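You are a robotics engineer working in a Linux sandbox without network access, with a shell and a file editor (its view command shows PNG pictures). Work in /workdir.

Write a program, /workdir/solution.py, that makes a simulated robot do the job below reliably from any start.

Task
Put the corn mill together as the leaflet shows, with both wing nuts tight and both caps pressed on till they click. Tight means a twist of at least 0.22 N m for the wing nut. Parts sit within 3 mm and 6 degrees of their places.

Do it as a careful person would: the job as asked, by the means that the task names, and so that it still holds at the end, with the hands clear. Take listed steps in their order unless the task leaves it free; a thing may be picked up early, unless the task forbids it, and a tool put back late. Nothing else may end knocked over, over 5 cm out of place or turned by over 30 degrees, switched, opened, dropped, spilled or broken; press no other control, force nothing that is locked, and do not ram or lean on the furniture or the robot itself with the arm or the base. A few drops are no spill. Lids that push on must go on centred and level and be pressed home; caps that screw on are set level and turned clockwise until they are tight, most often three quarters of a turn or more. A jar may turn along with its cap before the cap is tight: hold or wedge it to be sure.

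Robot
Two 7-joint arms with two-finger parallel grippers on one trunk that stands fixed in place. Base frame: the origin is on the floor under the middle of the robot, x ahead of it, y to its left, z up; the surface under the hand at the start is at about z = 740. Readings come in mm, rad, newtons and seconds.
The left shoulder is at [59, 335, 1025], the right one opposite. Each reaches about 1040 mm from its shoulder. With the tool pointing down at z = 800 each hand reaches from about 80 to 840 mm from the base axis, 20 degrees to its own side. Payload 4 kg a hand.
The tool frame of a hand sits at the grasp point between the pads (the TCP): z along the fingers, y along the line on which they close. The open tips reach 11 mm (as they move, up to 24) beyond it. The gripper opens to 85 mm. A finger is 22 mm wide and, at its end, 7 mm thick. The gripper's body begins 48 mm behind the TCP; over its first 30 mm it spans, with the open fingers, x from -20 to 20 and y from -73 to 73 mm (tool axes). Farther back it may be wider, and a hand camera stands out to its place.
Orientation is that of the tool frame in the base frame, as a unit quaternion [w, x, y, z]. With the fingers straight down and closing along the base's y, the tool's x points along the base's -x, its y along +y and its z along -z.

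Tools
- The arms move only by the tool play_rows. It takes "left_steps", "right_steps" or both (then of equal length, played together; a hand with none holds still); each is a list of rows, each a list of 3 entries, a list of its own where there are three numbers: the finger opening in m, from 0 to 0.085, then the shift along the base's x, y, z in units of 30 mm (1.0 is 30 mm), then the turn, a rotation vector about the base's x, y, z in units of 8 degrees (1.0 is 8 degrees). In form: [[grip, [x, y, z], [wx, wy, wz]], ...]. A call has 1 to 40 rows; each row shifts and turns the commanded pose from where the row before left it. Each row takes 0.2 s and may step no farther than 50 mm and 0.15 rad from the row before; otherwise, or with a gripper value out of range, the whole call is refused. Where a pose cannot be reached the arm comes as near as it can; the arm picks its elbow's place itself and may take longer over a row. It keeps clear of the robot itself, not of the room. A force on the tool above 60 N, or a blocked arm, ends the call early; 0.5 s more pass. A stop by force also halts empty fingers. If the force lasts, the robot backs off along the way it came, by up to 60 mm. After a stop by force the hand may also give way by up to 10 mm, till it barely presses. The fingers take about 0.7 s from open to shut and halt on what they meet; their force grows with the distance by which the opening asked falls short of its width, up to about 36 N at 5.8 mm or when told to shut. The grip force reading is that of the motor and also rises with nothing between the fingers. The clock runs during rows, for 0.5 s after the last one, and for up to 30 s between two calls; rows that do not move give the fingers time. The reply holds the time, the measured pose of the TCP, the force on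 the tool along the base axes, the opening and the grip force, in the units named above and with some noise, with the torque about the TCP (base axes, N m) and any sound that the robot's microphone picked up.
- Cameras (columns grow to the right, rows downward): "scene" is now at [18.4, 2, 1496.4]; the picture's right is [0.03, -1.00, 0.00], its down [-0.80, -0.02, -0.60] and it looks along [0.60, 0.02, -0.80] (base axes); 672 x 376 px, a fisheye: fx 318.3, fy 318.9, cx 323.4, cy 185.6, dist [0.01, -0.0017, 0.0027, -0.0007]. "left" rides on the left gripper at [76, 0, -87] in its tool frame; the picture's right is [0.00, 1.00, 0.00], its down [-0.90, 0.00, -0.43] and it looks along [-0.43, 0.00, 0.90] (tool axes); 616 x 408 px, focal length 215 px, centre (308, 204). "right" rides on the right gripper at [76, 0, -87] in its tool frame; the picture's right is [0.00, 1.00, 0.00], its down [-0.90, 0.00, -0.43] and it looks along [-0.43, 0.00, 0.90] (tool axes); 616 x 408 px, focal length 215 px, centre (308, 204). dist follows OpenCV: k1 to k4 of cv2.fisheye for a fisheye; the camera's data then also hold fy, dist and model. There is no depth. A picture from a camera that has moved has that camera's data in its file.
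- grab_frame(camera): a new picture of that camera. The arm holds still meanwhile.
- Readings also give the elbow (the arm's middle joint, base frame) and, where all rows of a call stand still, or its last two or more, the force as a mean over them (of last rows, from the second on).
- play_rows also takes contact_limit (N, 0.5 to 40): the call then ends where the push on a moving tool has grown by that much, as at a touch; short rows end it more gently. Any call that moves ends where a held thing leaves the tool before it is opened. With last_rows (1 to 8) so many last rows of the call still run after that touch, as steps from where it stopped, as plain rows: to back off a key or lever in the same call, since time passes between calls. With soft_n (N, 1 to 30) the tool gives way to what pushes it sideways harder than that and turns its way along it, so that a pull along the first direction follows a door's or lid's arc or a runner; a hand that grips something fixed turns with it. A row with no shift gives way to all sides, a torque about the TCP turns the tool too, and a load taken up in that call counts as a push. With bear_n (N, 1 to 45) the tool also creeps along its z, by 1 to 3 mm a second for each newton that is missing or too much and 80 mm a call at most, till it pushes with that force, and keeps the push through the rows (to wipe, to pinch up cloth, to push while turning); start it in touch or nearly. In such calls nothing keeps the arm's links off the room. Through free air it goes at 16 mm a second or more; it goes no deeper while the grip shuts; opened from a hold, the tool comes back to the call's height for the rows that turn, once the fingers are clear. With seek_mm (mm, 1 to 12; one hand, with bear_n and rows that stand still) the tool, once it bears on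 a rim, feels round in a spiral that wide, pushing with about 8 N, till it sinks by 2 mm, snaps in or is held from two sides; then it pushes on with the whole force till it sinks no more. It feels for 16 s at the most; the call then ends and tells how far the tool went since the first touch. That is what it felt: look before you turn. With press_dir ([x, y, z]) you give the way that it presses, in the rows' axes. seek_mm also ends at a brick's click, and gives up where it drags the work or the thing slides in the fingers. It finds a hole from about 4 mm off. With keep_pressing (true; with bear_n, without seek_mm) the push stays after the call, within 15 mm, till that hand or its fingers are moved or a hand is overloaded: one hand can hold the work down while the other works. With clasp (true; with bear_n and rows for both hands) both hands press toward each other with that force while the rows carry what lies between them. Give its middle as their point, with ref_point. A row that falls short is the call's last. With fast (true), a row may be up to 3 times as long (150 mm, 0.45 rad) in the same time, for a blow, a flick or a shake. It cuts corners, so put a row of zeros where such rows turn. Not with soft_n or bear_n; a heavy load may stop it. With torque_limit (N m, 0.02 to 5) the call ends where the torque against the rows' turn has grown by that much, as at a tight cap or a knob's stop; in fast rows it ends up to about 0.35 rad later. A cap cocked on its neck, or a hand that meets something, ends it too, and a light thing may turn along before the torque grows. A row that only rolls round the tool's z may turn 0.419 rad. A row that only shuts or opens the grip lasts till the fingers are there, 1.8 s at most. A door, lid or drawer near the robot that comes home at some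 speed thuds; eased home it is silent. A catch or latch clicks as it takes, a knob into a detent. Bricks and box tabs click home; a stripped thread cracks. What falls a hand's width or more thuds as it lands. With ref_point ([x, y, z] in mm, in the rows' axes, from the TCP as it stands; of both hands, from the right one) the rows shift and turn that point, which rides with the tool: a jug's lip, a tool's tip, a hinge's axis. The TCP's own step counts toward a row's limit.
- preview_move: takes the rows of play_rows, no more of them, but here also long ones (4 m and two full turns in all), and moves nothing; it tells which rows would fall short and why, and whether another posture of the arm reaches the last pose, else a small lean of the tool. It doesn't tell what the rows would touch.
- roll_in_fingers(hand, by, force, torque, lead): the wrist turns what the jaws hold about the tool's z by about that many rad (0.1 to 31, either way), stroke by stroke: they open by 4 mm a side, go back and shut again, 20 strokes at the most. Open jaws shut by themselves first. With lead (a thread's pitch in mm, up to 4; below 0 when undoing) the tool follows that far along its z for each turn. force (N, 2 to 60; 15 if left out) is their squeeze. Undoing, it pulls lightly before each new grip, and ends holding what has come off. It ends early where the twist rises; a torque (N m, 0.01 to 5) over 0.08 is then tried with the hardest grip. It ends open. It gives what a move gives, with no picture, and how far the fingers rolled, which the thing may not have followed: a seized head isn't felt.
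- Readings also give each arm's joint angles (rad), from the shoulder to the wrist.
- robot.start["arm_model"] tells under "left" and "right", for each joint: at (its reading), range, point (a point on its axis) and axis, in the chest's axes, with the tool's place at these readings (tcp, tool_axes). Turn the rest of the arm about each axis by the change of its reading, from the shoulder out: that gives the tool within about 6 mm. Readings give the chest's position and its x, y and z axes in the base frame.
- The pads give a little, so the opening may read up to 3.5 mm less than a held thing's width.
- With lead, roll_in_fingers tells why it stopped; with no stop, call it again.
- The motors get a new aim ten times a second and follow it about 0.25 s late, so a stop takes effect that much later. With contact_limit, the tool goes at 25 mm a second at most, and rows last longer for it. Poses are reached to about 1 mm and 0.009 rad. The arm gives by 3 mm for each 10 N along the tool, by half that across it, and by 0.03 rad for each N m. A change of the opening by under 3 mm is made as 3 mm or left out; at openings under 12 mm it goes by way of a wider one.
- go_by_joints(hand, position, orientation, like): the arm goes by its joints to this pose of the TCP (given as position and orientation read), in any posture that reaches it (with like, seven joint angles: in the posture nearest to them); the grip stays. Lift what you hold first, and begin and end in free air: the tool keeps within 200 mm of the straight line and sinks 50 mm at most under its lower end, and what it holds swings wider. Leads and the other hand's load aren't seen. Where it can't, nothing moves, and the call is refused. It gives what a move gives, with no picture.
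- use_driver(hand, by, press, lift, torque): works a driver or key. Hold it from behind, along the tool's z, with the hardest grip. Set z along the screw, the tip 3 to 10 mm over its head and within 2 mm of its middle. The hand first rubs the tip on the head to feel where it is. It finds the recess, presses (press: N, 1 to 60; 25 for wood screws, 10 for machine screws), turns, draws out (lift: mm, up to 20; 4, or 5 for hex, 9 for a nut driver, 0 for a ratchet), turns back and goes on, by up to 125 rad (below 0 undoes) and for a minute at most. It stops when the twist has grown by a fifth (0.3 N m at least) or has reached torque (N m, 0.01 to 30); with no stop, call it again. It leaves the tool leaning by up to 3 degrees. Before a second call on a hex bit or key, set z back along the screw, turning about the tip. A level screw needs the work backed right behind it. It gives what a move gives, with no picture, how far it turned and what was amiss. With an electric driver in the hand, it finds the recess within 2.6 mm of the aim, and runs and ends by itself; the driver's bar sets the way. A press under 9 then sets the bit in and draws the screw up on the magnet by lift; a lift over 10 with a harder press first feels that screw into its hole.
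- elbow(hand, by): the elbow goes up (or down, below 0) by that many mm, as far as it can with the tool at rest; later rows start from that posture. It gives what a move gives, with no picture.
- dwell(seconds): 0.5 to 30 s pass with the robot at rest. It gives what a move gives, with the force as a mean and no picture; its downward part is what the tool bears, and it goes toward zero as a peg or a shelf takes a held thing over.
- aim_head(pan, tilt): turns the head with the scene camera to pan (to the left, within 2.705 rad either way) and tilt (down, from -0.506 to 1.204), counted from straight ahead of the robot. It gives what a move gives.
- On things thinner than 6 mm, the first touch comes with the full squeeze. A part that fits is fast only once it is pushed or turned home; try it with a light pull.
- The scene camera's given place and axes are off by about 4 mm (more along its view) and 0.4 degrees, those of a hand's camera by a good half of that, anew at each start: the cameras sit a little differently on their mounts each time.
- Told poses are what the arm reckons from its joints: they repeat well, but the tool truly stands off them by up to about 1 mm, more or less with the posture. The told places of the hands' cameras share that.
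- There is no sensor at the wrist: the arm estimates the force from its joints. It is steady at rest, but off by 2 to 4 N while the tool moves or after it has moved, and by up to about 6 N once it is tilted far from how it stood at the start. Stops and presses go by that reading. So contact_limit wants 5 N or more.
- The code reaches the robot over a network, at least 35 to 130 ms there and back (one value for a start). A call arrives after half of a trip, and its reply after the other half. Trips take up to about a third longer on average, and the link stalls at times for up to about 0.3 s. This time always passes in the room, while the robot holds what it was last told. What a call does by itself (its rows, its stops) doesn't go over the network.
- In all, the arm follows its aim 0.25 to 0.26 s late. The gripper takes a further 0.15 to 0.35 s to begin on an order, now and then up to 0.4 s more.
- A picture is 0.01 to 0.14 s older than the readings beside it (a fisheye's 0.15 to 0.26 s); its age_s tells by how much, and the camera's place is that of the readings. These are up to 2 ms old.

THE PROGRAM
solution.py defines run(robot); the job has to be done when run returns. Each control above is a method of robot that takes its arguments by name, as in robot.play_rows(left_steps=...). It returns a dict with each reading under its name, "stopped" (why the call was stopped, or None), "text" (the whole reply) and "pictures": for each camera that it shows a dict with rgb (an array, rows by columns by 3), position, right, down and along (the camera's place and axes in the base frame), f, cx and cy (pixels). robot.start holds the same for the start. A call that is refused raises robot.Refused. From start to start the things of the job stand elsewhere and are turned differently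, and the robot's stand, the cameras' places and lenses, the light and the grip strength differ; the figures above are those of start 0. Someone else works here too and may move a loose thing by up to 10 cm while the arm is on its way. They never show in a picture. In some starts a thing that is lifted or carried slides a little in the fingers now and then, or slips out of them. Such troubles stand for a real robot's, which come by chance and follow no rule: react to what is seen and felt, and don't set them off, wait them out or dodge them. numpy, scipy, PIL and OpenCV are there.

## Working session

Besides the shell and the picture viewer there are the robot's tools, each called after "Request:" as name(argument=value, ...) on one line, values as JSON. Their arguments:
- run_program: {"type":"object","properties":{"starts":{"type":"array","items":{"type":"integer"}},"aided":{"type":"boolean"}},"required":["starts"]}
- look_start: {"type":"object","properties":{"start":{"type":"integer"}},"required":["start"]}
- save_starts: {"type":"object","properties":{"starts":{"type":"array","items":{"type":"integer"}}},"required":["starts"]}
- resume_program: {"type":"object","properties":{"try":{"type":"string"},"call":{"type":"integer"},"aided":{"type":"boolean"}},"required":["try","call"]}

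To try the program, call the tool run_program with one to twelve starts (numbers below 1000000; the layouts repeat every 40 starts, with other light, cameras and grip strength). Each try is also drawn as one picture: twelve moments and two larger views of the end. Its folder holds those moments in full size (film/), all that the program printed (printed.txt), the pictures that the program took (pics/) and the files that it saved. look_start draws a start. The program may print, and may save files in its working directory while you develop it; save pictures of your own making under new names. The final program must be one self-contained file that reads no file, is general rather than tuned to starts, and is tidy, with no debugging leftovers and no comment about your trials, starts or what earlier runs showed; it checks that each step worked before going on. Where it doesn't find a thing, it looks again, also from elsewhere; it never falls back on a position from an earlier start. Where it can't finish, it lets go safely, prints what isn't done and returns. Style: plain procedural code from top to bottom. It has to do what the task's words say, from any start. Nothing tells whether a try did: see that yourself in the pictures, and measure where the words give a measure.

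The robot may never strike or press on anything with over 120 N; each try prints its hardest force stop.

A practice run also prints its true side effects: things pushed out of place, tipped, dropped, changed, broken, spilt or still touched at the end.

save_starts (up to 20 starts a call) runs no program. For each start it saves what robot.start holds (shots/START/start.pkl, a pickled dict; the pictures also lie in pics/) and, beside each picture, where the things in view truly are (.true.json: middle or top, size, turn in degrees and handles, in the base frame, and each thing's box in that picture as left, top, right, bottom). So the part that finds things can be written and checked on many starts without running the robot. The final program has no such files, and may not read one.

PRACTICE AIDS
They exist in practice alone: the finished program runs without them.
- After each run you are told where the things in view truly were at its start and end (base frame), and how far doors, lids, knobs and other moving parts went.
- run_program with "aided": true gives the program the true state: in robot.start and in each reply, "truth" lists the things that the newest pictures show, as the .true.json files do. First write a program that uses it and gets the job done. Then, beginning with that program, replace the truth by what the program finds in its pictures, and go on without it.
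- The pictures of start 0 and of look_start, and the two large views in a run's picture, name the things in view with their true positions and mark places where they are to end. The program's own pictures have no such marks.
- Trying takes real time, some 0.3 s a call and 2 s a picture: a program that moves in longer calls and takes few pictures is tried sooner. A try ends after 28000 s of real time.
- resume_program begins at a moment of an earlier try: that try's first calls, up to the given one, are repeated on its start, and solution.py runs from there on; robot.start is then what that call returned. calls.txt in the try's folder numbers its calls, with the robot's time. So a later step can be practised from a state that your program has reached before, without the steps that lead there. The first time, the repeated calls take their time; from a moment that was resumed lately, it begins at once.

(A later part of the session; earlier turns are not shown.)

```bash
cd /workdir/dev/src; cat 00* 10*
```

```text
"""Puts the corn mill together in the leaflet's order.

Every part has a small solid model. The models' edges are fitted to the pictures
of the hand cameras to find a part, to see how it sits in the fingers and to see
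that it is home. Lengths are mm, angles degrees, poses 4 x 4 matrices.
"""
import collections
import itertools
import pickle  # DBG
import re

import cv2
import numpy as np
from scipy.spatial.transform import Rotation

cv2.setNumThreads(1)

TABLE, MAT = 740.0, 750.0
UP = np.array([0.0, 0.0, 1.0])


# ---------------------------------------------------------------- poses

def pose(x=0.0, y=0.0, z=0.0, yaw=0.0, pitch=0.0):
    c, s = np.cos(np.radians(yaw)), np.sin(np.radians(yaw))
    cp, sp = np.cos(np.radians(pitch)), np.sin(np.radians(pitch))
    return np.array([[c * cp, -s, c * sp, x], [s * cp, c, s * sp, y],
                     [-sp, 0, cp, z], [0, 0, 0, 1.0]])


def inverse(frame):
    return np.linalg.inv(frame)


def apply(frame, points):
    return np.asarray(points) @ frame[:3, :3].T + frame[:3, 3]


def shifted(frame, by):
    return pose(*by) @ frame


def turned(frame, rotation_vector, about):
    turn = np.eye(4)
    turn[:3, :3] = cv2.Rodrigues(np.radians(rotation_vector).astype(float))[0]
    turn[:3, 3] = about - turn[:3, :3] @ about
    return turn @ frame


def turn_between(a, b):
    return Rotation.from_matrix(b[:3, :3] @ a[:3, :3].T).as_rotvec(degrees=True)


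def yaw_of(frame):
    return np.degrees(np.arctan2(-frame[0, 1], frame[1, 1]))


def heading_of(frame):
    """Like yaw_of, for a part that may be rolled about its x."""
    return np.degrees(np.arctan2(frame[1, 0], frame[0, 0]))


def roll_of(frame):
    return np.degrees(np.arctan2(frame[2, 1], frame[2, 2]))


def is_lying(frame):
    return frame[2, 2] < 0.8


def wrap(angle, period=360.0):
    return (angle + period / 2) % period - period / 2


def length(vectors):
    return np.sqrt(np.einsum('...i,...i', vectors, vectors))


def unit(vectors):
    return vectors / (length(vectors)[..., None] + 1e-9)


# ---------------------------------------------------------------- solid models

def rod(radius, z0, z1, x=0.0, top=None):
    return {'x': x, 'r': (radius, top or radius), 'z': (z0, z1)}


def slab(corners, z0, z1, top=None):
    corners = np.array([corners, top or corners], float)
    normals = unit(np.roll(corners[0], -1, 0) - corners[0]) @ [[0, -1], [1, 0]]
    return {'corners': corners, 'normals': normals, 'offsets': (normals * corners).sum(2).T, 'z': (z0, z1)}


def oblong(long, wide, x=0.0):
    a, b = long / 2, wide / 2
    return [(x + a, -b), (x + a, b), (x - a, b), (x - a, -b)]


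def block(long, wide, z0, z1, x=0.0):
    return slab(oblong(long, wide, x), z0, z1)


def wing(side):
    root, belly, tip = (oblong(long, 3.8, side * x) for long, x in ((4, 6.5), (9.5, 14), (4.5, 14.7)))
    return [slab(root, 3, 14.5, belly), slab(belly, 14.5, 19.8, tip)]


def hole(shape):
    return dict(shape, hole=True)


POST_X, PIN_X = 98.0, 90.0
OCTAGON = [(115.5, -30), (115.5, 30), (60, 61.5), (-60, 61.5),
           (-115.5, 30), (-115.5, -30), (-60, -61.5), (60, -61.5)]

# Each part from the middle of its foot; a hole cuts the shapes that come before it.
SHAPES = {
    'base': [slab(OCTAGON, 0, 15.4), rod(23, 15.4, 22), block(19.7, 19.7, 22, 31),
             rod(3.9, 15.4, 164.5, POST_X), rod(3.9, 15.4, 164.5, -POST_X)],
    'pan': [rod(76, 0, 36), hole(rod(73, 3, 37)), hole(rod(24.6, -1, 3.01))],
    'bed stone': [rod(49.8, 0, 23.5), rod(12.8, 23.5, 38), hole(rod(7.3, 10, 39))],
    'bush': [rod(11, 12, 20), rod(6.7, 0, 12), hole(rod(5.2, -1, 21))],
    'spindle': [rod(4.9, 0, 110), block(12, 12, 20, 37.5), block(7, 7, 110, 132.5),
                rod(2.8, 132.5, 143.5)],
    'runner stone': [rod(49.9, 0, 23.5), rod(27.3, 23.5, 38), hole(rod(21.2, -1, 39)),
                     rod(13.2, 24, 38), block(44, 8, 24, 38), hole(block(12.8, 12.8, -1, 39))],
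    'worm': [rod(11, 2, 26), rod(9.3, 0, 30), hole(rod(5.3, -1, 31))],
    'hopper': [rod(52, 44, 60), rod(32, 14, 44, top=51.5), rod(32, 0, 14), hole(rod(49, 44, 61)),
               hole(rod(29, 14, 44.01, top=49)), hole(rod(29, -1, 14.01))],
    'tube': [rod(8.9, 0, 122), hole(rod(4.9, -1, 123))],
    'bridge': [block(228, 32, 0, 10), hole(rod(7.3, -1, 11)),
               hole(rod(4.6, -1, 11, POST_X)), hole(rod(4.6, -1, 11, -POST_X))],
    'washer': [rod(8, 0, 1.6), hole(rod(4.3, -1, 3))],
    'wing nut': [*wing(1), *wing(-1), rod(8.4, 0, 10.6), hole(rod(4.5, -1, 11))],
    'crank': [block(148, 13.8, 15.2, 22, 26), rod(15.6, 14.5, 33.8, -48), rod(11, 0, 22),
              rod(3.9, 22, 66.5, PIN_X), rod(2.3, 66.5, 75, PIN_X), hole(block(7.4, 7.4, -1, 23))],
    'black cap': [rod(10.1, 0, 15)],
    'grip': [rod(11.9, 5, 43.8), rod(8, 0, 5), hole(rod(4.2, -1, 45))],
    'blue cap': [rod(7.1, 0, 12.6)],
    'post': [rod(3.9, 110, 164.5)],
    'spindle top': [rod(4.9, 95, 110), block(7, 7, 110, 132.5), rod(2.8, 132.5, 143.5)],
}
SOLIDS = {kind: [shape for shape in SHAPES[kind] if 'hole' not in shape] for kind in SHAPES}


def shape_distance(shape, points):
    z0, z1 = shape['z']
    z = points[..., 2]
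    if 'r' in shape:
        flat = np.sqrt((points[..., 0] - shape['x']) ** 2 + points[..., 1] ** 2)
        flat = flat - np.interp(z, shape['z'], shape['r'])
    else:
        share = np.clip((z - z0) / (z1 - z0), 0, 1)
        flat = np.max([points[..., 0] * a + points[..., 1] * b - low - (high - low) * share
                       for (a, b), (low, high) in zip(shape['normals'], shape['offsets'])], 0)
    return np.maximum(flat, np.maximum(z0 - z, z - z1))


def part_distance(kind, points):
    """About how far points of the part's frame are from it; below 0 inside."""
    distance = np.inf
    for shape in SHAPES[kind]:
        if 'hole' in shape:
            distance = np.maximum(distance, -shape_distance(shape, points))
        else:
            distance = np.minimum(distance, shape_distance(shape, points))
    return distance


def contour(shape, z, spacing, most=36):
    """Points round a shape at the height z, with their outward normals."""
    if 'r' in shape:
        radius = np.interp(z, shape['z'], shape['r'])
        count = int(np.clip(2 * np.pi * radius / spacing, 12, 2 * most))
        angles = np.arange(count) * 2 * np.pi / count
        normals = np.c_[np.cos(angles), np.sin(angles)]
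        points = normals * radius + [shape['x'], 0]
    else:
        points, normals = [], []
        low, high = shape['corners']
        corners = low + (high - low) * np.interp(z, shape['z'], (0, 1))
        for a, b, normal in zip(corners, np.roll(corners, -1, 0), shape['normals']):
            count = int(np.clip(length(b - a) / spacing, 4, most))
            points += [a + (b - a) * (i + 1) / (count + 1) for i in range(count)]
            normals += [normal] * count
    return np.c_[points, np.full(len(points), z)], np.c_[normals, np.zeros(len(points))]


def level_edges(kind):
    """Points and directions of the edges that are level when the part stands."""
    heights = sorted({round(z, 1) for shape in SHAPES[kind] for z in shape['z']})
    found = []
    for shape, z in itertools.product(SHAPES[kind], heights):
        if shape['z'][0] <= z <= shape['z'][1]:
            points, normals = contour(shape, z, 1.8)
            inside = sum(part_distance(kind, points + a * normals + b * UP) < 0
                         for a in (-0.4, 0.4) for b in (-0.15, 0.15))
            found.append(np.c_[points, np.cross(UP, normals)][inside % 2 == 1])
    return np.unique(np.vstack(found).round(3), axis=0)


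def upright_edges(kind, eye):
    """Corners and flanks of the part's solids, as seen from eye in its frame."""
    found = [np.zeros((0, 6))]
    for solid in SOLIDS[kind]:
        z0, z1 = solid['z']
        if z1 - z0 < 5:
            continue
        if 'r' in solid:
            middle = np.array([solid['x'], 0])
            toward = eye[:2] - middle
            spread = np.arccos(min(1.0, max(solid['r']) / (length(toward) + 1e-9)))
            angles = np.arctan2(toward[1], toward[0]) + np.array([-spread, spread])
            sides = np.c_[np.cos(angles), np.sin(angles)] if spread > 0.3 else []
            lines = [[middle + side * r for r in solid['r']] for side in sides]
        else:
            lines = zip(*solid['corners'])
        count = int(min((z1 - z0) / 2.5, 30))
        for low, high in lines:
            a, b = np.r_[low, z0], np.r_[high, z1]
            points = np.linspace(a, b, count + 2)[1:-1]
            if abs(unit(eye - a) @ unit(b - a)) < 0.985:
                found.append(np.c_[points, np.tile(unit(b - a), (count, 1))])
    return np.vstack(found)


def hull_points(kind):
    """Points all over the part's outside, to keep the hand clear of it."""
    found = []
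    for solid in SOLIDS[kind]:
        z0, z1 = solid['z']
        found += [contour(solid, z, 6)[0] for z in np.linspace(z0, z1, int((z1 - z0) / 12) + 2)]
    return np.vstack(found)


EDGES = {kind: level_edges(kind) for kind in SHAPES}
HULLS = {kind: hull_points(kind) for kind in SHAPES}
HEIGHTS = {kind: HULLS[kind][:, 2].max() for kind in SHAPES}
RADII = {kind: length(HULLS[kind][:, :2]).max() for kind in SHAPES}


def middle_of(kind, frame):
    return apply(frame, HEIGHTS[kind] / 2 * UP)


def lowest(kind, frame):
    return apply(frame, HULLS[kind])[:, 2].min()


def resting(kind, place, level, roll=0.0):
    """The pose of a part that rests on a level with its middle over place, rolled about its x."""
    frame = pose(*place[:2])
    frame = turned(frame, [roll, 0, 0], middle_of(kind, frame))
    return shifted(frame, (level - lowest(kind, frame)) * UP)


def tip_reach(gap):
    """How far the finger tips reach beyond the TCP; they swing on 57 mm links."""
    return 24 - 57 + np.sqrt(57 ** 2 - (gap / 2 - 6) ** 2)


def hand_distance(points, gap):
    """About how far points of the tool frame are from the hand and its camera."""
    tip, inner = tip_reach(gap), gap / 2
    boxes = np.array([
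        (-11, inner, tip - 38, 11, inner + 7, tip),
        (-11, inner, tip - 45, 11, inner + 15, tip - 16),
        (-19, inner, -48, 19, inner + 32, tip - 38),
        (-19, min(inner, inner / 2 + 4), -48, 19, min(inner + 48, 73), tip - 50),
        (-20, -73, -78, 20, 73, -48),
        (-38, -73, -105, 38, 73, -78),
        (-46, -46, -250, 46, 46, -105),
        (-65, -65, -380, 65, 65, -250),
        (61, -15, -118, 99, 15, -82),
        (0, -48, -185, 75, 48, -140)])
    folded = np.array([points[..., 0].ravel(), abs(points[..., 1]).ravel(), points[..., 2].ravel()])
    distances = [np.maximum(box[:3] - folded, folded - box[3:]).max(0) for box in boxes[..., None]]
    return np.min(distances, 0).reshape(points.shape[:-1])cat: '00*': No such file or directory
```

```bash
cd /workdir/dev/src; cat 20* 30*
```

```text
# ---------------------------------------------------------------- fitting models to pictures

def packed(image):
    """An image of values under 8 in 16 bits, as sample takes it."""
    return np.int16(image * 4096)


def make_view(picture, tool=None, gap=85.0, mount=np.eye(4)):
    """A picture with its camera's pose; mount corrects the pose that is told."""
    camera = pose(*picture['position'])
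    axes = np.c_[picture['right'], picture['down'], picture['along']]
    camera[:3, :3] = Rotation.from_matrix(axes).as_matrix()
    rgb = packed(cv2.GaussianBlur(np.float32(picture['rgb']) / 255, (0, 0), 0.7))
    return {'rgb': rgb, 'camera': camera @ mount, 'tool': tool, 'gap': gap, 'load': [], 'fields': {},
            'focal': np.array([picture['f'], picture.get('fy', picture['f'])]),
            'centre': np.array([picture['cx'], picture['cy']]) - 0.5,
            'fisheye': picture['dist'] if picture.get('model') == 'fisheye' else None}


def project(view, points):
    axes, eye = view['camera'][:3, :3].T, view['camera'][:3, 3:]
    x, y, z = axes @ points.reshape(-1, 3).T - axes @ eye
    if view['fisheye'] is None:
        scale = 1 / np.maximum(z, 1.0)
    else:
        radius = np.hypot(x, y) + 1e-9
        angle = np.arctan2(radius, z)
        scale = angle * np.polyval([*view['fisheye'][::-1], 1], angle ** 2) / radius
    pixels = [centre + focal * side * scale for centre, focal, side in zip(view['centre'], view['focal'], (x, y))]
    return np.stack(pixels, -1).reshape(points.shape[:-1] + (2,))


def in_frame(view, pixels):
    high, wide, _ = view['rgb'].shape
    return (abs(pixels[..., 0] - wide / 2) < wide / 2 - 6) & (abs(pixels[..., 1] - high / 2) < high / 2 - 6)


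def sample(image, pixels):
    flat = np.float32(pixels).reshape(-1, 2)
    padded = np.resize(flat, (len(flat) // 1024 + 1, 1024, 2))
    values = cv2.remap(image, padded, None, cv2.INTER_LINEAR, borderMode=cv2.BORDER_REPLICATE)
    values = np.float32(values.reshape(-1, *image.shape[2:])[:len(flat)]) / 4096
    return values.reshape(pixels.shape[:-1] + image.shape[2:])


def in_sight(view, points, things):
    """Which points are in the picture and hidden neither by the hand and its load nor by things."""
    seen = in_frame(view, project(view, points))
    to_eye = view['camera'][:3, 3] - points
    steps = np.r_[0.8, 1.6, np.arange(2.5, 60, 2.5), np.arange(60, 220, 5)]
    steps = np.minimum(steps, length(to_eye)[:, None] - 10)
    rays = points[:, None] + unit(to_eye)[:, None] * steps[..., None]
    for kind, frame in [*things, *view['load']]:
        into = inverse(frame)
        ends, ways = apply(into, points)[:, :2], unit((to_eye @ into[:3, :3].T)[:, :2])
        nearest = ends + ways * np.maximum(-(ends * ways).sum(1), 0)[:, None]
        near = seen & (length(nearest) < RADII[kind] + 1)
        if near.any():
            seen[near] = (part_distance(kind, apply(into, rays[near])) > -0.08).all(1)
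    if view['tool'] is not None:
        steps = np.minimum(np.arange(30, 150, 3), length(to_eye)[:, None] - 1)
        rays = view['camera'][:3, 3] - unit(to_eye)[:, None] * steps[..., None]
        local = apply(inverse(view['tool']), rays[seen])
        seen[seen] = (hand_distance(local, view['gap']) > 0.9).all(1)
    return seen


def visible_edges(view, kind, frame, others=()):
    """Points and directions, in the part's frame, of the edges that the view shows."""
    eye = apply(inverse(frame), view['camera'][:3, 3])
    edges = np.vstack([EDGES[kind], upright_edges(kind, eye)])
    return edges[in_sight(view, apply(frame, edges[:, :3]), [(kind, frame), *others])]


def edge_pixels(view, edges, frame):
    """Where edges fall in the picture, and the directions across them."""
    pixels = project(view, apply(frame, edges[:, :3]))
    along = project(view, apply(frame, edges[:, :3] + 0.2 * edges[:, 3:])) - pixels
    return pixels, unit(along) @ [[0, -1], [1, 0]]


def contrast_image(rgb):
    """Brightness and two colour differences, on a scale that shade changes little."""
    mix = np.float32([[0.33, 0.34, 0.33], [0.8, -0.8, 0], [0.3, 0.3, -0.6]])
    return cv2.transform(cv2.log(rgb + np.float32(0.1)), mix)


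def edge_directions(image):
    """For each pixel, how clearly an edge runs there and its doubled angle."""
    gx = cv2.Scharr(image, -1, 1, 0, scale=1 / 32)
    gy = cv2.Scharr(image, -1, 0, 1, scale=1 / 32)
    xx, yy, xy = (np.einsum('ijc,ijc->ij', a, b) for a, b in ((gx, gx), (gy, gy), (gx, gy)))
    return np.dstack([xx - yy, 2 * xy]) / (xx + yy + 0.04 ** 2)[..., None]


def edge_field(view, blur):
    if blur not in view['fields']:
        field = edge_directions(contrast_image(np.float32(view['rgb']) / 4096))
        view['fields'][blur] = packed(cv2.GaussianBlur(field, (0, 0), blur))
    return view['fields'][blur]


def edge_scores(view, edges, frame, shifts, blur):
    """For each shift of the part, the summed agreement of its edges with the picture."""
    across = edge_pixels(view, edges, frame)[1]
    doubled = np.c_[across[:, 0] ** 2 - across[:, 1] ** 2, 2 * across[:, 0] * across[:, 1]]
    pixels = project(view, apply(frame, edges[:, :3]) + shifts[:, None])
    return np.einsum('spc,pc->s', sample(edge_field(view, blur), pixels), doubled)


def match(views, kind, frame, others=()):
    """From 0 to 1: how well the pictures show the part at this pose."""
    total, count = 0.0, 0
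    for view in views:
        edges = visible_edges(view, kind, frame, others)
        total += edge_scores(view, edges, frame, np.zeros((1, 3)), 0.5)[0]
        count += len(edges)
    return total / max(count, 12)


def edge_offsets(view, pixels, across, reach):
    """How many pixels off the picture's edge lies at each point, and its weight."""
    steps = np.arange(-reach - 1, reach + 1.01, 0.25)
    lines = pixels[:, None] + steps[:, None] * across[:, None]
    along = across[:, None] @ [[0, -1], [1, 0]]
    colours = sum(sample(view['rgb'], lines + k * along) for k in (-1, 0, 1)) / 3
    change = (colours[:, 4:] - colours[:, :-4]) / (colours.mean((1, 2))[:, None, None] + 0.1)
    slope = length(change + 1.5 * (change - change.mean(2, keepdims=True))) / 1.7
    steps, middle = steps[3:-3], slope[:, 1:-1]
    peaks = (middle >= slope[:, :-2]) & (middle > slope[:, 2:])
    best = (peaks * np.sqrt(middle) * np.exp(-(steps / reach) ** 2)).argmax(1)
    rows = np.arange(len(pixels))
    strength = middle[rows, best] * peaks[rows, best]
    crest = np.maximum(middle - 0.75 * strength[:, None], 0) * (abs(steps - steps[best, None]) < 1.1)
    offsets = (crest * steps).sum(1) / (crest.sum(1) + 1e-9)
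    return offsets, strength ** 2 / (strength ** 2 + 0.08 ** 2)


def edge_equations(view, edges, frame, pivot, reach):
    """Weighted linear equations for the shift and the turn about pivot that fit a view."""
    pixels, across = edge_pixels(view, edges, frame)
    offsets, weights = edge_offsets(view, pixels, across, reach)
    points = apply(frame, edges[:, :3])
    by_shift = np.stack([((project(view, points + 0.1 * axis) - pixels) * across).sum(1) / 0.1
                         for axis in np.eye(3)], 1)
    by_turn = np.radians(np.cross(points - pivot, by_shift))
    weights = np.sqrt(weights / (1 + (offsets / (0.3 * reach)) ** 2))
    return np.c_[by_shift, by_turn] * weights[:, None], offsets * weights


def group_edges(view, group, frame, others):
    """Like visible_edges, for parts (kind, pose in frame) that move as one."""
    placed = [(kind, frame @ local) for kind, local in group]
    found = []
    for i, (_, local) in enumerate(group):
        edges = visible_edges(view, *placed[i], [*others, *placed[:i], *placed[i + 1:]])
        found.append(np.c_[apply(local, edges[:, :3]), edges[:, 3:] @ local[:3, :3].T])
    return np.vstack(found)


def refine(views, kind, frame, slack, others=(), axes=None, reaches=(4, 3, 2, 2, 1.5, 1.5), riders=()):
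    """Fits the pose; slack tells how freely it shifts along and turns about the axes."""
    axes = pose(*frame[:3, 3]) if axes is None else axes
    basis = np.kron(np.eye(2), axes[:3, :3]) * slack
    group = [(name, inverse(frame) @ place) for name, place in [(kind, frame), *riders]]
    moved = np.zeros(6)
    for step, reach in enumerate(reaches):
        if step % 3 == 0:
            edges = [group_edges(view, group, frame, others) for view in views]
        equations = [edge_equations(view, shown, frame, axes[:3, 3], reach)
                     for view, shown in zip(views, edges)]
        a = np.vstack([rows for rows, _ in equations]) @ basis
        b = np.concatenate([values for _, values in equations])
        change = np.linalg.solve(a.T @ a + np.eye(6), a.T @ b - moved)
        moved += change
        change = basis @ change
        frame = shifted(turned(frame, change[3:], axes[:3, 3]), change[:3])
    return frame


def search(views, kind, frame, span, step, turns=(0,), others=(), lifts=(0,)):
    """The best pose on a level grid of shifts round frame, with turns about the vertical and lifts."""
    line = np.arange(-span, span + 0.01, step)
    shifts = np.array(list(itertools.product(line, line, lifts)))
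    best = (-np.inf, frame)
    for turn in turns:
        trial = turned(frame, turn * UP, middle_of(kind, frame))
        edges = [visible_edges(view, kind, trial, others) for view in views]
        edges = [shown[::len(shown) // 150 + 1] for shown in edges]
        scores = sum(edge_scores(view, shown, trial, shifts, 1.2) for view, shown in zip(views, edges))
        scores = scores / max(sum(map(len, edges)), 12)
        if scores.max() > best[0]:
            best = (scores.max(), shifted(trial, shifts[scores.argmax()]))
    return best[1]


def fit_mount(views, things):
    """The correction of a camera's told pose that makes its views of standing things agree."""
    views = [dict(view) for view in views]
    kinds, frames = [kind for kind, _ in things], [frame for _, frame in things]
    edges = [[visible_edges(view, *thing, things[:i] + things[i + 1:])
              for i, thing in enumerate(things)] for view in views]
    size = 6 + 3 * len(things)
    stiffness = np.diag(1 / np.r_[[2.0] * 3, [0.2] * 3, [20.0] * (size - 6)] ** 2)
    mount, moved = np.eye(4), np.zeros(size)
    for reach in (7, 6, 5, 4, 3, 3, 2, 2, 1.5, 1.5):
        normal, right = stiffness.copy(), -stiffness @ moved
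        for (view, shown), i in itertools.product(zip(views, edges), range(len(things))):
            rows, values = edge_equations(view, shown[i], frames[i], frames[i][:3, 3], reach)
            camera = view['camera']
            about_eye = rows[:, 3:] + np.radians(np.cross(frames[i][:3, 3] - camera[:3, 3], rows[:, :3]))
            a = np.zeros((len(rows), size))
            a[:, :6] = -np.c_[rows[:, :3] @ camera[:3, :3], about_eye @ camera[:3, :3]]
            a[:, 6 + 3 * i:9 + 3 * i] = rows[:, [0, 1, 5]]
            normal, right = normal + a.T @ a, right + a.T @ values
        change = np.linalg.solve(normal, right)
        moved += change
        nudge = shifted(turned(np.eye(4), change[3:6], np.zeros(3)), change[:3])
        mount = mount @ nudge
        for view in views:
            view['camera'] = view['camera'] @ nudge
        frames = [shifted(frame, (x, y, 0)) @ pose(yaw=turn)
                  for frame, (x, y, turn) in zip(frames, change[6:].reshape(-1, 3))]
    return mount, frames


# ---------------------------------------------------------------- finding the parts

# raised: height of its foot over the mat; period: the turn after which it looks the same
# (0 if round); usual: the match of a true fit; circles: telling ones, as (radius, height).
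Look = collections.namedtuple('Look', 'count colour raised period usual circles')
LOOKS = {
    'base': Look(1, 'red', 0, 180, 0.65, [(23, 22), (40, 15)]),
    'bridge': Look(1, 'red', 7, 180, 0.75, [(7.3, 10), (16, 10)]),
    'crank': Look(1, 'red', 0, 360, 0.65, [(11, 22)]),
    'pan': Look(1, None, 0, 0, 0.65, [(75, 36), (24.6, 2)]),
    'hopper': Look(1, None, 0, 0, 0.65, [(51, 60), (29, 5)]),
    'runner stone': Look(1, None, 0, 180, 0.65, [(50, 23.5), (21.2, 38)]),
    'bed stone': Look(1, None, 0, 0, 0.7, [(50, 23.5), (7.3, 38)]),
    'tube': Look(2, 'black', 0, 0, 0.7, [(9, 122), (9, 60)]),
    'worm': Look(1, 'green', 0, 0, 0.7, [(10, 28)]),
    'blue cap': Look(1, 'blue', 0, 0, 0.73, [(7.1, 8)]),
    'black cap': Look(1, 'black', 0, 0, 0.78, [(10, 8)]),
    'grip': Look(1, 'brown', 0, 0, 0.72, [(12, 44)]),
    'bush': Look(2, 'brown', 0, 0, 0.66, [(11, 20)]),
    'wing nut': Look(2, 'brown', 0, 180, 0.42, [(8.4, 10)]),
    'spindle': Look(1, None, 0, 90, 0.4, []),
    'washer': Look(2, None, 7, 0, 0.58, [(8, 1.6), (4.3, 1.6)]),
}

# The rolls at which a part comes to rest when it has fallen over.
ROLLS = {'wing nut': (90, 128), 'bush': (72, 90, 180), 'worm': (90,), 'grip': (90, 180),
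         'black cap': (90, 180), 'blue cap': (90, 180), 'tube': (90,), 'spindle': (90,)}

# The mat's own shape; its rails, pegs, socket and rest as (x, y, long, wide, high);
# and which of them hold which parts: the first places to look at.
MAT_SHAPE = slab([(434, -217), (434, 98), (-434, 98), (-434, -217)], TABLE - MAT, 0)
FIXTURES = [(-50, -170, 8, 44, 7), (90, -170, 8, 44, 7), (200, -170, 8, 30, 7), (250, -170, 8, 30, 7),
            (-85, -110, 7, 7, 9), (-35, -110, 7, 7, 9), (20, -110, 7, 7, 10), (170, 50, 20, 20, 17),
            (230, 50, 7, 7, 11), (285, 50, 7, 7, 11), (335, 50, 7, 7, 10), (235, -30, 5, 5, 9),
            (320, -30, 8, 30, 15)]
HOLDERS = {'bridge': [(20, -170)], 'washer': [(200, -170), (250, -170)],
           'tube': [(230, 50), (285, 50)], 'spindle': [(170, 50)],
           'bush': [(-85, -110), (-35, -110)], 'worm': [(20, -110)], 'grip': [(335, 50)]}
CELL = 2.0
FAIR, SURE = 0.55, 0.85
METALS = ('bush', 'wing nut')
SLENDER = ('spindle', 'tube')


def colour_map(view, colour):
    """From 0 to 1, how much each pixel has the colour; the bright pixels count as white."""
    if colour not in view['fields']:
        rgb = np.float32(view['rgb']) / 16
        pixels = rgb[::4, ::4].reshape(-1, 3)
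        pixels = pixels[pixels.max(1) < 250]
        white = np.median(pixels[pixels.sum(1) >= np.percentile(pixels.sum(1), 75)], 0)
        r, g, b = cv2.split(np.log((rgb + 8) / (white + 8)))
        margin = {'red': lambda: np.minimum(r - 2 * g + b, r - g) - 0.2,
                  'brown': lambda: np.minimum(np.minimum(g - b - 0.2, r - g + 0.05), 2 * g - b - r + 0.25),
                  'green': lambda: np.minimum(g - r - 0.15, g - b),
                  'blue': lambda: np.minimum(b - g - 0.22, g - r),
                  'black': lambda: (cv2.morphologyEx(r, cv2.MORPH_BLACKHAT, np.ones((71, 71))) - 0.6) / 3
                  }[colour]()
        view['fields'][colour] = packed(np.clip(margin / 0.15, 0, 1))
    return view['fields'][colour]


def colour_share(view, kind, frame, others=()):
    """How much of the part's place in the picture has its colour."""
    points = apply(frame, HULLS[kind][::len(HULLS[kind]) // 60 + 1] * 0.8)
    points = points[in_sight(view, points, others)]
    return sample(colour_map(view, LOOKS[kind].colour), project(view, points)).sum() / max(len(points), 5)


def likeness(views, kind, frame, others=()):
    """About 1 where the pictures show the part at this pose; glare may hide a metal's colour."""
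    score = match(views, kind, frame, others) / LOOKS[kind].usual
    if LOOKS[kind].colour:
        least = 0.7 if kind in METALS else 0.2
        score *= min(1.0, least + 2 * max(colour_share(view, kind, frame, others) for view in views))
    return score


def outlook(view, points):
    """How well a view is placed to show points: near, from above and past the hand."""
    pixels, to_eye = project(view, points), view['camera'][:3, 3] - points
    free = in_frame(view, pixels) & ((pixels[..., 1] < 245) | (view['tool'] is None))
    return free * (view['focal'][0] * to_eye[..., 2] / length(to_eye) ** 2) ** 2


def best_views(views, kind, place, roll=0):
    ends = np.array([place, place + (10 if roll else HEIGHTS[kind]) * UP])
    return sorted(views, key=lambda view: -outlook(view, ends).min())[:3 if LOOKS[kind].circles else 5]


def slender_places(views, kind, region, roll):
    """The places in region (x0, y0, x1, y1), best first, with a thin part's flanks."""
    fits = []
    for place in itertools.product(*(np.arange(region[i] + 25, region[i + 2], 60) for i in (0, 1)), [MAT]):
        near = best_views(views, kind, np.array(place), roll)
        frame = resting(kind, place, MAT, roll)
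        frame = search(near, kind, frame, 30, 3, range(0, 180, 4)) if roll else search(near, kind, frame, 30, 2)
        fits.append((likeness(near, kind, frame), np.r_[middle_of(kind, frame)[:2], MAT]))
    return [place for _, place in sorted(fits, key=lambda fit: -fit[0])]


def circle_score(view, kind, radius, plane):
    """For a grid of middles, how well a view shows a level circle with the part's colour."""
    pixels = project(view, plane)
    reach = int(radius / CELL) + 3
    v, u = np.mgrid[-reach:reach + 1, -reach:reach + 1]
    ring = np.exp(-(np.hypot(u, v) - radius / CELL) ** 2 / 1.2)
    kernel = ring / ring.sum() * np.exp(2j * np.arctan2(v, u))
    field = edge_directions(contrast_image(sample(view['rgb'], pixels)))
    score = cv2.filter2D(field[..., 0], -1, kernel.real) + cv2.filter2D(field[..., 1], -1, kernel.imag)
    if not LOOKS[kind].colour:
        return score
    side = round(0.85 * radius / CELL) * 2 + 1
    share = cv2.blur(sample(colour_map(view, LOOKS[kind].colour), pixels), (side, side))
    return (score + 0.3) * (share + (0.4 if kind in METALS else 0.1))


def circle_scores(views, kind, feet):
    """For a grid of places, how well the pictures show the part's circles and colour there."""
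    total, weights = np.zeros(feet.shape[:2]), np.full(feet.shape[:2], 0.03)
    for view, (radius, height) in itertools.product(views, LOOKS[kind].circles):
        eye = view['camera'][:3, 3]
        near = abs(feet[0, :, 1] - eye[1]) < eye[2] - MAT
        if near.any():
            plane = feet[:, near] + height * UP
            weight = outlook(view, plane)
            total[:, near] += weight * circle_score(view, kind, radius, plane)
            weights[:, near] += weight
    return total / weights


def colour_scores(views, kind, feet):
    """For a grid of places, how much the pictures show the part's colour just over them."""
    plane = feet + 8 * UP
    weights = [outlook(view, plane) for view in views]
    shares = [sample(colour_map(view, LOOKS[kind].colour), project(view, plane)) for view in views]
    return cv2.GaussianBlur(np.sum(np.multiply(weights, shares), 0) / (sum(weights) + 0.03), (0, 0), 3)


def peak_places(views, kind, region, scores):
    """The places in region (x0, y0, x1, y1), best first, that get the highest scores."""
    x, y = np.mgrid[region[0]:region[2]:CELL, region[1]:region[3]:CELL]
    feet = np.dstack([x, y, np.full_like(x, MAT + LOOKS[kind].raised)])
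    score = np.maximum(scores(views, kind, feet), scores(views, kind, feet + (TABLE - MAT) * UP))
    peaks = (score == cv2.dilate(score, np.ones((11, 11)))) & (score > 0.04)
    return feet[peaks][np.argsort(-score[peaks])]


def is_taken(place, known):
    footprints = (cv2.convexHull(np.float32(apply(frame, HULLS[kind])[:, :2])) for kind, frame in known)
    return any(cv2.pointPolygonTest(footprint, place[:2], True) > -4 for footprint in footprints)


def refine_resting(views, kind, frame, others, free=5.0, height=0.0):
    """Like refine, for a part that may shift by free and turn on what it rests on."""
    lying = is_lying(frame)
    turn = 2 * free if lying or LOOKS[kind].period else 0
    slack = [free, free, max(height, 0.5 * lying), 3 * lying, 0, turn]
    return refine(views, kind, frame, slack, others, pose(*middle_of(kind, frame), heading_of(frame)), (3, 2, 1.5))


def colour_search(views, kind, place, span):
    """The pose near place at which a long part covers most of its colour."""
    line = np.arange(-span, span + 0.01, 4)
    shifts = place + np.array([(x, y, 0) for x in line for y in line])
    hull = HULLS[kind][HULLS[kind][:, 2] < 35][::3] * [0.94, 0.8, 1]
    best = (-1.0, None)
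    for yaw in range(0, LOOKS[kind].period, 4):
        points = apply(pose(yaw=yaw), hull) + shifts[:, None]
        shares = sum(sample(colour_map(view, LOOKS[kind].colour), project(view, points)).mean(1) for view in views)
        if shares.max() > best[0]:
            best = (shares.max(), pose(*shifts[shares.argmax()], yaw))
    return best[1]


def fit_near(views, kind, frame, turns, known):
    """The likeness and pose of a part that rests within a few mm of frame."""
    frame = refine_resting(views, kind, search(views, kind, frame, 8, 2, turns, known), known)
    return likeness(views, kind, frame, known), frame


def best_fit(fits):
    return max(fits, key=lambda fit: fit[0])


def levels_of(kind):
    return {MAT} if kind == 'base' else {MAT + LOOKS[kind].raised, MAT, TABLE}


def fit_resting(views, kind, place, known, rolls=(0,)):
    """Like fit_near, for a part turned any way, on the mat or beside it."""
    fits = []
    for level, roll in itertools.product(levels_of(kind), rolls):
        frame = resting(kind, place, level, roll)
        turns = range(0, 360 if roll % 180 else LOOKS[kind].period or 1, 4 if roll and kind in SLENDER else 15)
        if RADII[kind] > 90:
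            frame, turns = colour_search(views[:2], kind, frame[:3, 3], 52), (-4, -2, 0, 2, 4)
            frame = search(views, kind, frame, 30, 3, turns, known)
        fits.append(fit_near(views, kind, frame, turns, known))
    return best_fit(fits)


def identify(views, kind, place, known, rolls):
    """Like fit_resting, with a likeness of 0 where another kind of part fits better."""
    views = best_views(views, kind, place, rolls[0])
    score, frame = fit_resting(views, kind, place, known, rolls)
    rivals = [other for other in LOOKS if other != kind and LOOKS[other].colour == LOOKS[kind].colour == 'brown']
    if score > FAIR and any(fit_resting(views, other, place, known)[0] > score for other in rivals):
        return 0.0, frame
    return score, frame


def likely_places(views, kind, region, mat, roll):
    """Places in region (x0, y0, x1, y1) to try, best first, each with a credit for how usual it is."""
    if mat is not None and not roll:
        for holder in HOLDERS.get(kind, []):
            x, y, z = apply(mat, [*holder, 0])
            if region[0] < x < region[2] and region[1] < y < region[3]:
                yield np.array([x, y, z]), 0.2
    if kind in SLENDER and (roll or not LOOKS[kind].circles):
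        places = slender_places(views, kind, region, roll)
    else:
        places = peak_places(views, kind, region, colour_scores if roll else circle_scores)
    for place in places:
        if mat is None or apply(inverse(mat), place)[1] > MAT_SHAPE['corners'][..., 1].min() - 40:
            yield place, -0.1 if roll else 0.0


def distinct_fits(kind, fits, count):
    """The best count of the fits that are not in each other's way."""
    chosen = []
    for score, frame in sorted(fits, key=lambda fit: -fit[0]):
        if not is_taken(middle_of(kind, frame), [(kind, other) for _, other in chosen]):
            chosen.append((score, frame))
    return chosen[:count]


def find_parts(views, kind, count, region, known, mat=None, fallen=()):
    """The poses of up to count parts of a kind, standing or at the fallen rolls, apart from known things."""
    fits = []
    for rolls in filter(None, [(0,), fallen]):
        places = (likely for likely in likely_places(views, kind, region, mat, rolls[0])
                  if not is_taken(likely[0], known))
        for place, credit in itertools.islice(places, count + (3 if rolls[0] else 7)):
            score, frame = identify(views, kind, place, known, rolls)
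            note('   try', kind, place[:2], round(score, 2), frame)  # DBG
            if score > FAIR and not is_taken(middle_of(kind, frame), known):
                fits = distinct_fits(kind, [*fits, (score + credit, frame)], count)
            if len(fits) == count and fits[-1][0] > SURE:
                return [frame for _, frame in fits]
    return [frame for _, frame in fits]
```

```bash
cd /workdir/dev/src; cat 40* 50*
```

```text
# ---------------------------------------------------------------- moving the arms

class Trouble(Exception):
    """A step did not work."""


SIDES = {'left': 1, 'right': -1}
FINGERS_DOWN = np.diag([-1.0, 1.0, -1.0, 1.0])
CAMERA_AT = np.array([76.0, 0.0, -87.0])
CAMERA_LEAN = 25.5


def tool_pose(point, yaw, lean=0.0):
    """Fingers down, closing on a level line; a lean above 0 lowers the camera's side."""
    return pose(*point, yaw, -lean) @ FINGERS_DOWN


def lean_of(tool):
    return np.degrees(np.arctan2(-tool[2, 0], -tool[2, 2]))


def tool_now(job, hand):
    tool = pose(*job['reply'][hand + '_position'])
    tool[:3, :3] = Rotation.from_quat(np.roll(job['reply'][hand + '_orientation'], -1)).as_matrix()
    return tool


def gap_now(job, hand):
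    return job['reply'][hand + '_finger_gap']


def read_arm(start, hand):
    model = start['arm_model'][hand]
    points = np.array(model['point'])
    return {'shoulder': points[1] @ np.array(start['chest axes']) + start['chest position'],
            'upper': length(points[3] - points[1]), 'fore': length(points[5] - points[3]),
            'hand': length(model['tcp'] - points[5]), 'side': SIDES[hand], 'neighbour': np.zeros((0, 3)),
            'roll sign': -np.sign(np.array(model['tool_axes'])[2] @ model['axis'][6])}


def to_wrist(arm, tool):
    return tool[:3, 3] - arm['hand'] * tool[:3, 2] - arm['shoulder']


def posture(arm, tool):
    """The arm's spare reach, and its wrist's twist, bend and roll with the elbow up."""
    wrist = to_wrist(arm, tool)
    spare = arm['upper'] + arm['fore'] - length(wrist)
    along = (arm['upper'] ** 2 - arm['fore'] ** 2 + wrist @ wrist) / (2 * length(wrist))
    left = unit(np.array([-wrist[1], wrist[0], 0]))
    outward = unit(np.cross(unit(wrist), left) + 0.25 * arm['side'] * left)
    elbow = along * unit(wrist) + np.sqrt(max(arm['upper'] ** 2 - along ** 2, 0)) * outward
    forearm = unit(wrist - elbow)
    hinge = unit(np.cross(forearm, tool[:3, 2]))
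    twist = np.arccos(np.clip(hinge @ np.cross(outward, unit(wrist)), -1, 1))
    bend = np.arccos(forearm @ tool[:3, 2])
    roll = np.arctan2(-hinge @ tool[:3, 0], hinge @ tool[:3, 1])
    return spare, np.degrees(twist), np.degrees(bend), wrap(np.degrees(roll) - 180)


def strain(arm, tool):
    """0 for an easy pose, more toward the arm's limits and the resting arm, inf beyond them."""
    wrist = to_wrist(arm, tool)
    if not 270 < length(wrist) < arm['upper'] + arm['fore'] - 10:
        return np.inf
    spare, twist, bend, roll = posture(arm, tool)
    apart = length((arm['neighbour'] - arm['shoulder'] - wrist)[:, :2]).min(initial=300)
    if twist > 85 or not 22 < bend < 110 or abs(roll) > 168 or apart < 200:
        return np.inf
    nearness = [(50 - spare) / 25, (spare - 420) / 40, (40 - bend) / 15, (bend - 100) / 10,
                (abs(roll) - 150) / 20, (280 - apart) / 50]
    return float((np.maximum(nearness, 0) ** 2).sum())


def is_too_far(arm, tool):
    return length(to_wrist(arm, tool)) > arm['upper'] + arm['fore'] - 8 or posture(arm, tool)[2] > 112


def within_reach(arm, tool):
    """The pose, drawn level toward the shoulder if the arm is too short or the wrist too bent for it."""
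    if not is_too_far(arm, tool):
        return tool
    inward, drawn = -unit(to_wrist(arm, tool) * [1, 1, 0]), 256
    for less in (128, 64, 32, 16, 8, 4, 2):
        if not is_too_far(arm, shifted(tool, (drawn - less) * inward)):
            drawn -= less
    return shifted(tool, drawn * inward)


def known_things(job, *but):
    """The kinds and poses of the things that have been found, without those in the hands."""
    return [(thing['kind'], thing['pose']) for thing in job['things']
            if thing['pose'] is not None and not any(thing is other for other in (*but, *job['loads'].values()))]


def obstacles(job, *but):
    return np.vstack([np.zeros((0, 3)), *(apply(frame, HULLS[kind]) for kind, frame in known_things(job, *but))])


def clearance(cloud, tool, gap, load=None):
    """The room between the hand, with the part that it holds, and a cloud of points."""
    local = apply(inverse(tool), cloud)
    near = (abs(local[:, 0] - 25) < 110) & (abs(local[:, 1]) < 110) & (local[:, 2] < 60)
    room = hand_distance(local[near], gap).min(initial=35)
    if load:
        local = apply(inverse(load['held']), local)
        local = local[(length(local[:, :2]) < RADII[load['kind']] + 35) & (local[:, 2] > -35)]
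        for solid in SOLIDS[load['kind']]:
            room = shape_distance(solid, local).min(initial=room)
    return room


def rows_along(path, gap):
    """Rows that take the tool through the poses of path."""
    rows = []
    for a, b in zip(path, path[1:]):
        shift, turn = b[:3, 3] - a[:3, 3], turn_between(a, b)
        count = int(max(length(shift) / 48, length(turn) / 8.4)) + 1
        rows += [[gap / 1000, (shift / count / 30).tolist(), (turn / count / 8).tolist()]] * count
    return rows


def still_rows(gap, count):
    return [[gap / 1000, [0, 0, 0], [0, 0, 0]]] * count


def between(a, b, share):
    return shifted(turned(a, turn_between(a, b) * share, a[:3, 3]), (b - a)[:3, 3] * share)


def lose_load(job, hand):
    """Takes note that the held part has fallen, somewhere under the hand."""
    thing, job['loads'][hand] = job['loads'][hand], None
    thing['pose'], thing['last place'] = None, thing['pose'][:3, 3]
    rise(job, hand, 50)
    raise Trouble(f"the {thing['kind']} slipped out of the fingers")


def play(job, hand, rows, **options):
    """Plays rows of any number; tells why they stopped, or None.

    The arm comes to rest a little off its aim, differently each time, so moves
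    begin from the aim, which the readings correct only in part.
    """
    for first in range(0, len(rows), 40):
        job['reply'] = job['robot'].play_rows(**{hand + '_steps': rows[first:first + 40]}, **options)
        job['sounds'] += re.findall(r'\w+', ' '.join(re.findall('heard: (.*)', job['reply']['text'])))
        trace(job, hand, options)  # DBG
        if job['reply']['stopped']:
            break
    aim, tool = job['aims'][hand], tool_now(job, hand)
    for _, shift, turn in rows:
        aim = shifted(turned(aim, 8 * np.array(turn), aim[:3, 3]), 30 * np.array(shift))
    off = length((tool - aim)[:3, 3]) > 2.5 or length(turn_between(aim, tool)) > 1
    job['aims'][hand] = between(aim, tool, 1 if off or 'bear_n' in options or job['reply']['stopped'] else 0.3)
    job['grip'][hand] = rows[-1][0] * 1000
    load = job['loads'][hand]
    if load:
        load['pose'] = tool @ load['held']
        if 'left the tool' in str(job['reply']['stopped']):
            lose_load(job, hand)
    return job['reply']['stopped']


def move(job, hand, goal, pace=20.0, **options):
    """A straight move of pace mm a row."""
    start = job['aims'][hand]
    shares = np.linspace(0, 1, int(length((goal - start)[:3, 3]) / pace) + 2)
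    path = [between(start, goal, share) for share in shares]
    return play(job, hand, rows_along(path, job['grip'][hand]), **options)


def rise(job, hand, by, pace=12.0):
    move(job, hand, within_reach(job['arms'][hand], shifted(job['aims'][hand], by * UP)), pace)


def set_grip(job, hand, gap):
    play(job, hand, still_rows(gap, 1))


def bear(job, hand, force, rows=None, **options):
    """Presses straight down with that force."""
    rows = rows or still_rows(job['grip'][hand], 3)
    return play(job, hand, rows, bear_n=force, press_dir=[0, 0, -1], **options)


def arch(arm, start, goal, turn, height):
    """Three lists of poses: up from start to the height, over with the turn, and down to goal."""
    a, b = start[:3, 3], goal[:3, 3]
    corners = np.array([[*a, 0], [*a[:2], max(a[2], height), 0], [*b[:2], max(b[2], height), 1], [*b, 1]])
    lean, upright = lean_of(goal) - lean_of(start), min(abs(turn) / 90, 1)
    legs = []
    for first, last in zip(corners, corners[1:]):
        angle = np.hypot(turn, lean) * (last[3] - first[3])
        count = int(np.ceil(max(length(last[:3] - first[:3]) / 34, angle / 6.3) - 0.02))
        legs.append([])
        for share in np.linspace(0, 1, count + 1)[1:]:
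            *point, done = first + (last - first) * (share - 0.05 * np.sin(2 * np.pi * share))
            leaning = (lean_of(start) + lean * done) * (1 - upright * np.sin(np.pi * done))
            legs[-1].append(within_reach(arm, tool_pose(point, yaw_of(start) + turn * done, leaning)))
    return legs


def free_path(job, hand, goal, gap):
    """The lowest path to goal that keeps well clear of all things; failing that, the clearest."""
    arm, load, start = job['arms'][hand], job['loads'][hand], job['aims'][hand]
    roll = arm['roll sign'] * np.degrees(job['reply'][hand + '_joint angles'][6])
    bearings = [np.degrees(np.arctan2(*to_wrist(arm, tool)[1::-1])) for tool in (start, goal)]
    rough = posture(arm, goal)[3] - roll + bearings[1] - bearings[0]
    turn = rough + wrap(yaw_of(goal) - yaw_of(start) - rough)
    least = min(start[2, 3], goal[2, 3])
    if length((goal - start)[:2, 3]) > 160:
        hang = max(tool[2, 3] - lowest(load['kind'], tool @ load['held']) for tool in (start, goal)) if load else 25
        least = max(least, MAT + 90 + hang)
    cloud, best = obstacles(job), (-np.inf, None)
    at_ends = [clearance(cloud, tool, gap, load) for tool in (start, goal)]
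    for height in np.arange(least, max(least + 1, 1140), 15):
        up, over, down = arch(arm, start, goal, turn, height)
        path = [start, *up, *over, *down, goal]
        over = [path[len(up)], *over]
        over += [between(a, b, 0.5) for a, b in zip(over, over[1:])]
        wanted = ((up, min(at_ends[0], 8) - 3), (over, 18), (down, min(at_ends[1], 8) - 3))
        spare = min(clearance(cloud, tool, gap, load) - room for leg, room in wanted for tool in leg)
        if spare >= 0:
            return path
        if spare > best[0] + 1:
            best = (spare, path)
    note('   tight path', best[0], at_ends, max(tool[2, 3] for tool in best[1]))  # DBG
    return best[1]


def travel(job, hand, goal, gap=None):
    """Takes the hand to goal over everything that is in the way; tells if it arrived."""
    gap = job['grip'][hand] if gap is None else gap
    for _ in range(3):
        play(job, hand, rows_along(free_path(job, hand, goal, gap), gap))
        tool = tool_now(job, hand)
        if length((tool - goal)[:3, 3]) < 4 and length(turn_between(tool, goal)) < 2:
            return True
        note('   travel short', hand, (tool - goal)[:3, 3].round(1), turn_between(tool, goal).round(1), job['reply'][hand + '_joint angles'], np.round(posture(job['arms'][hand], tool)), np.round(posture(job['arms'][hand], goal)))  # DBG
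        if 'out of reach' not in job['reply']['text']:
            break
        job['reply'] = job['robot'].elbow(hand=hand, by=60)
    return False


def choose_rests(job):
    """Gives each hand a place to rest, high up beyond its end of the mat, that the other keeps away from."""
    for hand, other in itertools.permutations(SIDES):
        shoulder, side = job['arms'][hand]['shoulder'], SIDES[hand]
        y = side * max(side * job['base']['pose'][1, 3] + 500, 520)
        x = shoulder[0] + np.sqrt(max(380 ** 2 - (y - shoulder[1]) ** 2, 200 ** 2))
        job['arms'][hand]['rest'] = tool_pose((x, y, 1100), 150 * side)
        job['arms'][other]['neighbour'] = np.linspace(shoulder, (x, y, 1100), 8)


def park(job, hand):
    travel(job, hand, job['arms'][hand]['rest'])


def use_hand(job, hand):
    if job['at work'] != hand:
        park(job, 'left' if hand == 'right' else 'right')
    job['at work'] = hand


def photograph(job, hand):
    picture = job['robot'].grab_frame(camera=hand)['pictures'][hand]
    view = make_view(picture, tool_now(job, hand), gap_now(job, hand), job['mounts'][hand])
    load = job['loads'][hand]
    if load:
        view['load'] = [(load['kind'], view['tool'] @ load['held'])]
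    keep(job, hand, picture, view)  # DBG
    return view


def eye_pose(target, distance, yaw, lean, slant):
    """The tool's pose that sets its camera at a distance from target, slant off the vertical."""
    tool = tool_pose((0, 0, 0), yaw, lean)
    eye = target + distance * pose(yaw=yaw, pitch=-slant)[:3, 2]
    return shifted(tool, eye - apply(tool, CAMERA_AT))


def new_job(robot):
    job = {'robot': robot, 'reply': robot.start, 'things': [], 'base': None, 'mat': None,
           'at work': None, 'sounds': [],
           'arms': {hand: read_arm(robot.start, hand) for hand in SIDES},
           'grip': dict.fromkeys(SIDES, 85.0), 'loads': dict.fromkeys(SIDES),
           'mounts': {hand: np.eye(4) for hand in SIDES}}
    job['aims'] = {hand: tool_now(job, hand) for hand in SIDES}
    return job


# ---------------------------------------------------------------- looking round

def things_of(job, kind):
    return [thing for thing in job['things'] if thing['kind'] == kind]


def look_at(job, hand, target, distance, yaws, slants=(10, 20, 30)):
    """A list with a view of target from the first easy pose, empty if there is none."""
    tools = [eye_pose(target, distance, SIDES[hand] * yaw, lean, slant)
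             for yaw in yaws for slant in slants for lean in (0, -15, 15, -30, 30)
             if -30 < slant - lean - CAMERA_LEAN < 1]
    cloud = obstacles(job)
    tools = [tool for tool in tools if tool[2, 3] > MAT + 0.62 * distance and clearance(cloud, tool, 85) > 25]
    costs = [strain(job['arms'][hand], tool) + 0.05 * i for i, tool in enumerate(tools)]
    if min(costs, default=np.inf) == np.inf:
        return []
    use_hand(job, hand)
    travel(job, hand, tools[np.argmin(costs)], 85.0)
    return [photograph(job, hand)]


def facing_robot(frame):
    """Of a pose and its half turn, the one whose x points to the robot's right."""
    return frame @ pose(yaw=180 * (yaw_of(frame) > 0))


def find_base(job):
    robot = job['robot']
    views = [make_view(robot.start['pictures']['scene'])]
    views += [make_view(robot.start['pictures'][hand], tool_now(job, hand)) for hand in SIDES]
    for pan in (0.2, -0.3, 0.6, None):
        for frame in find_parts(views, 'base', 1, (250, -450, 950, 550), []):
            return facing_robot(frame)
        if pan is not None:
            robot.aim_head(pan=pan, tilt=0.95)
            views.append(make_view(robot.grab_frame(camera='scene')['pictures']['scene']))
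    raise Trouble('the base of the mill is not in sight')


def calibrate(job, hand, views, things):
    """Corrects a camera's mount, and its views, by things that they show from several sides."""
    mount, frames = fit_mount(views, [(thing['kind'], thing['pose']) for thing in things])
    job['mounts'][hand] = job['mounts'][hand] @ mount
    for view in views:
        view['camera'] = view['camera'] @ mount
    for thing, frame in zip(things, frames):
        thing['pose'] = frame
    note('mount', hand, job['mounts'][hand][:3, 3], turn_between(np.eye(4), job['mounts'][hand]), frames[0])  # DBG


def around(place, span):
    return (*(place[:2] - span), *(place[:2] + span))


def mat_region(job):
    x, y = job['base']['pose'][:2, 3]
    return x - 380, y - 560, x + 220, y + 580


def find_missing(job, views, kind, region, fallen=()):
    missing = [thing for thing in things_of(job, kind) if thing['pose'] is None]
    if missing and views:
        frames = find_parts(views, kind, len(missing), region, known_things(job), job['mat'], fallen)
        for thing, frame in zip(missing, frames):
            thing['pose'] = frame
            note('found', kind, frame)  # DBG


def survey(job):
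    """Finds the base, calibrates the hand cameras on it and finds the loose parts."""
    job['things'] = [{'kind': kind, 'pose': None, 'fitted': kind == 'base',
                      'last place': None, 'confirmed': False, 'failed yaws': []}
                     for kind, look in LOOKS.items() for _ in range(look.count)]
    job['base'] = job['things'][0]
    job['base']['pose'] = find_base(job)
    choose_rests(job)
    middle = job['base']['pose'][:3, 3]
    views = []
    for hand in ('right', 'left'):
        wide, close = [], []
        for x, y in ((-150, 400), (40, 400), (40, 220), (-150, 220)):
            wide += look_at(job, hand, middle + [x, y * SIDES[hand], 0], 330, range(180, 0, -30))
        for yaw in (270, 180, 90, 0):
            close += look_at(job, hand, middle - [20, 0, 0], 330, yaw + np.array([0, 20, -20, 40]), (15, 5, 25, -5))
        job['base']['pose'] = facing_robot(fit_resting(close, 'base', middle, [])[1])
        calibrate(job, hand, wide + close, [job['base']])
        note('  base in views', np.array([match([view], 'base', job['base']['pose']) for view in wide + close]))  # DBG
        views += wide + close
    find_missing(job, views, 'bridge', mat_region(job))
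    bridge = things_of(job, 'bridge')[0]
    if bridge['pose'] is None:
        seek_again(job, bridge)
    job['mat'] = facing_robot(bridge['pose']) @ inverse(pose(*HOLDERS['bridge'][0], LOOKS['bridge'].raised))
    for kind in LOOKS:
        find_missing(job, views, kind, mat_region(job), () if kind in SLENDER else ROLLS.get(kind))
```

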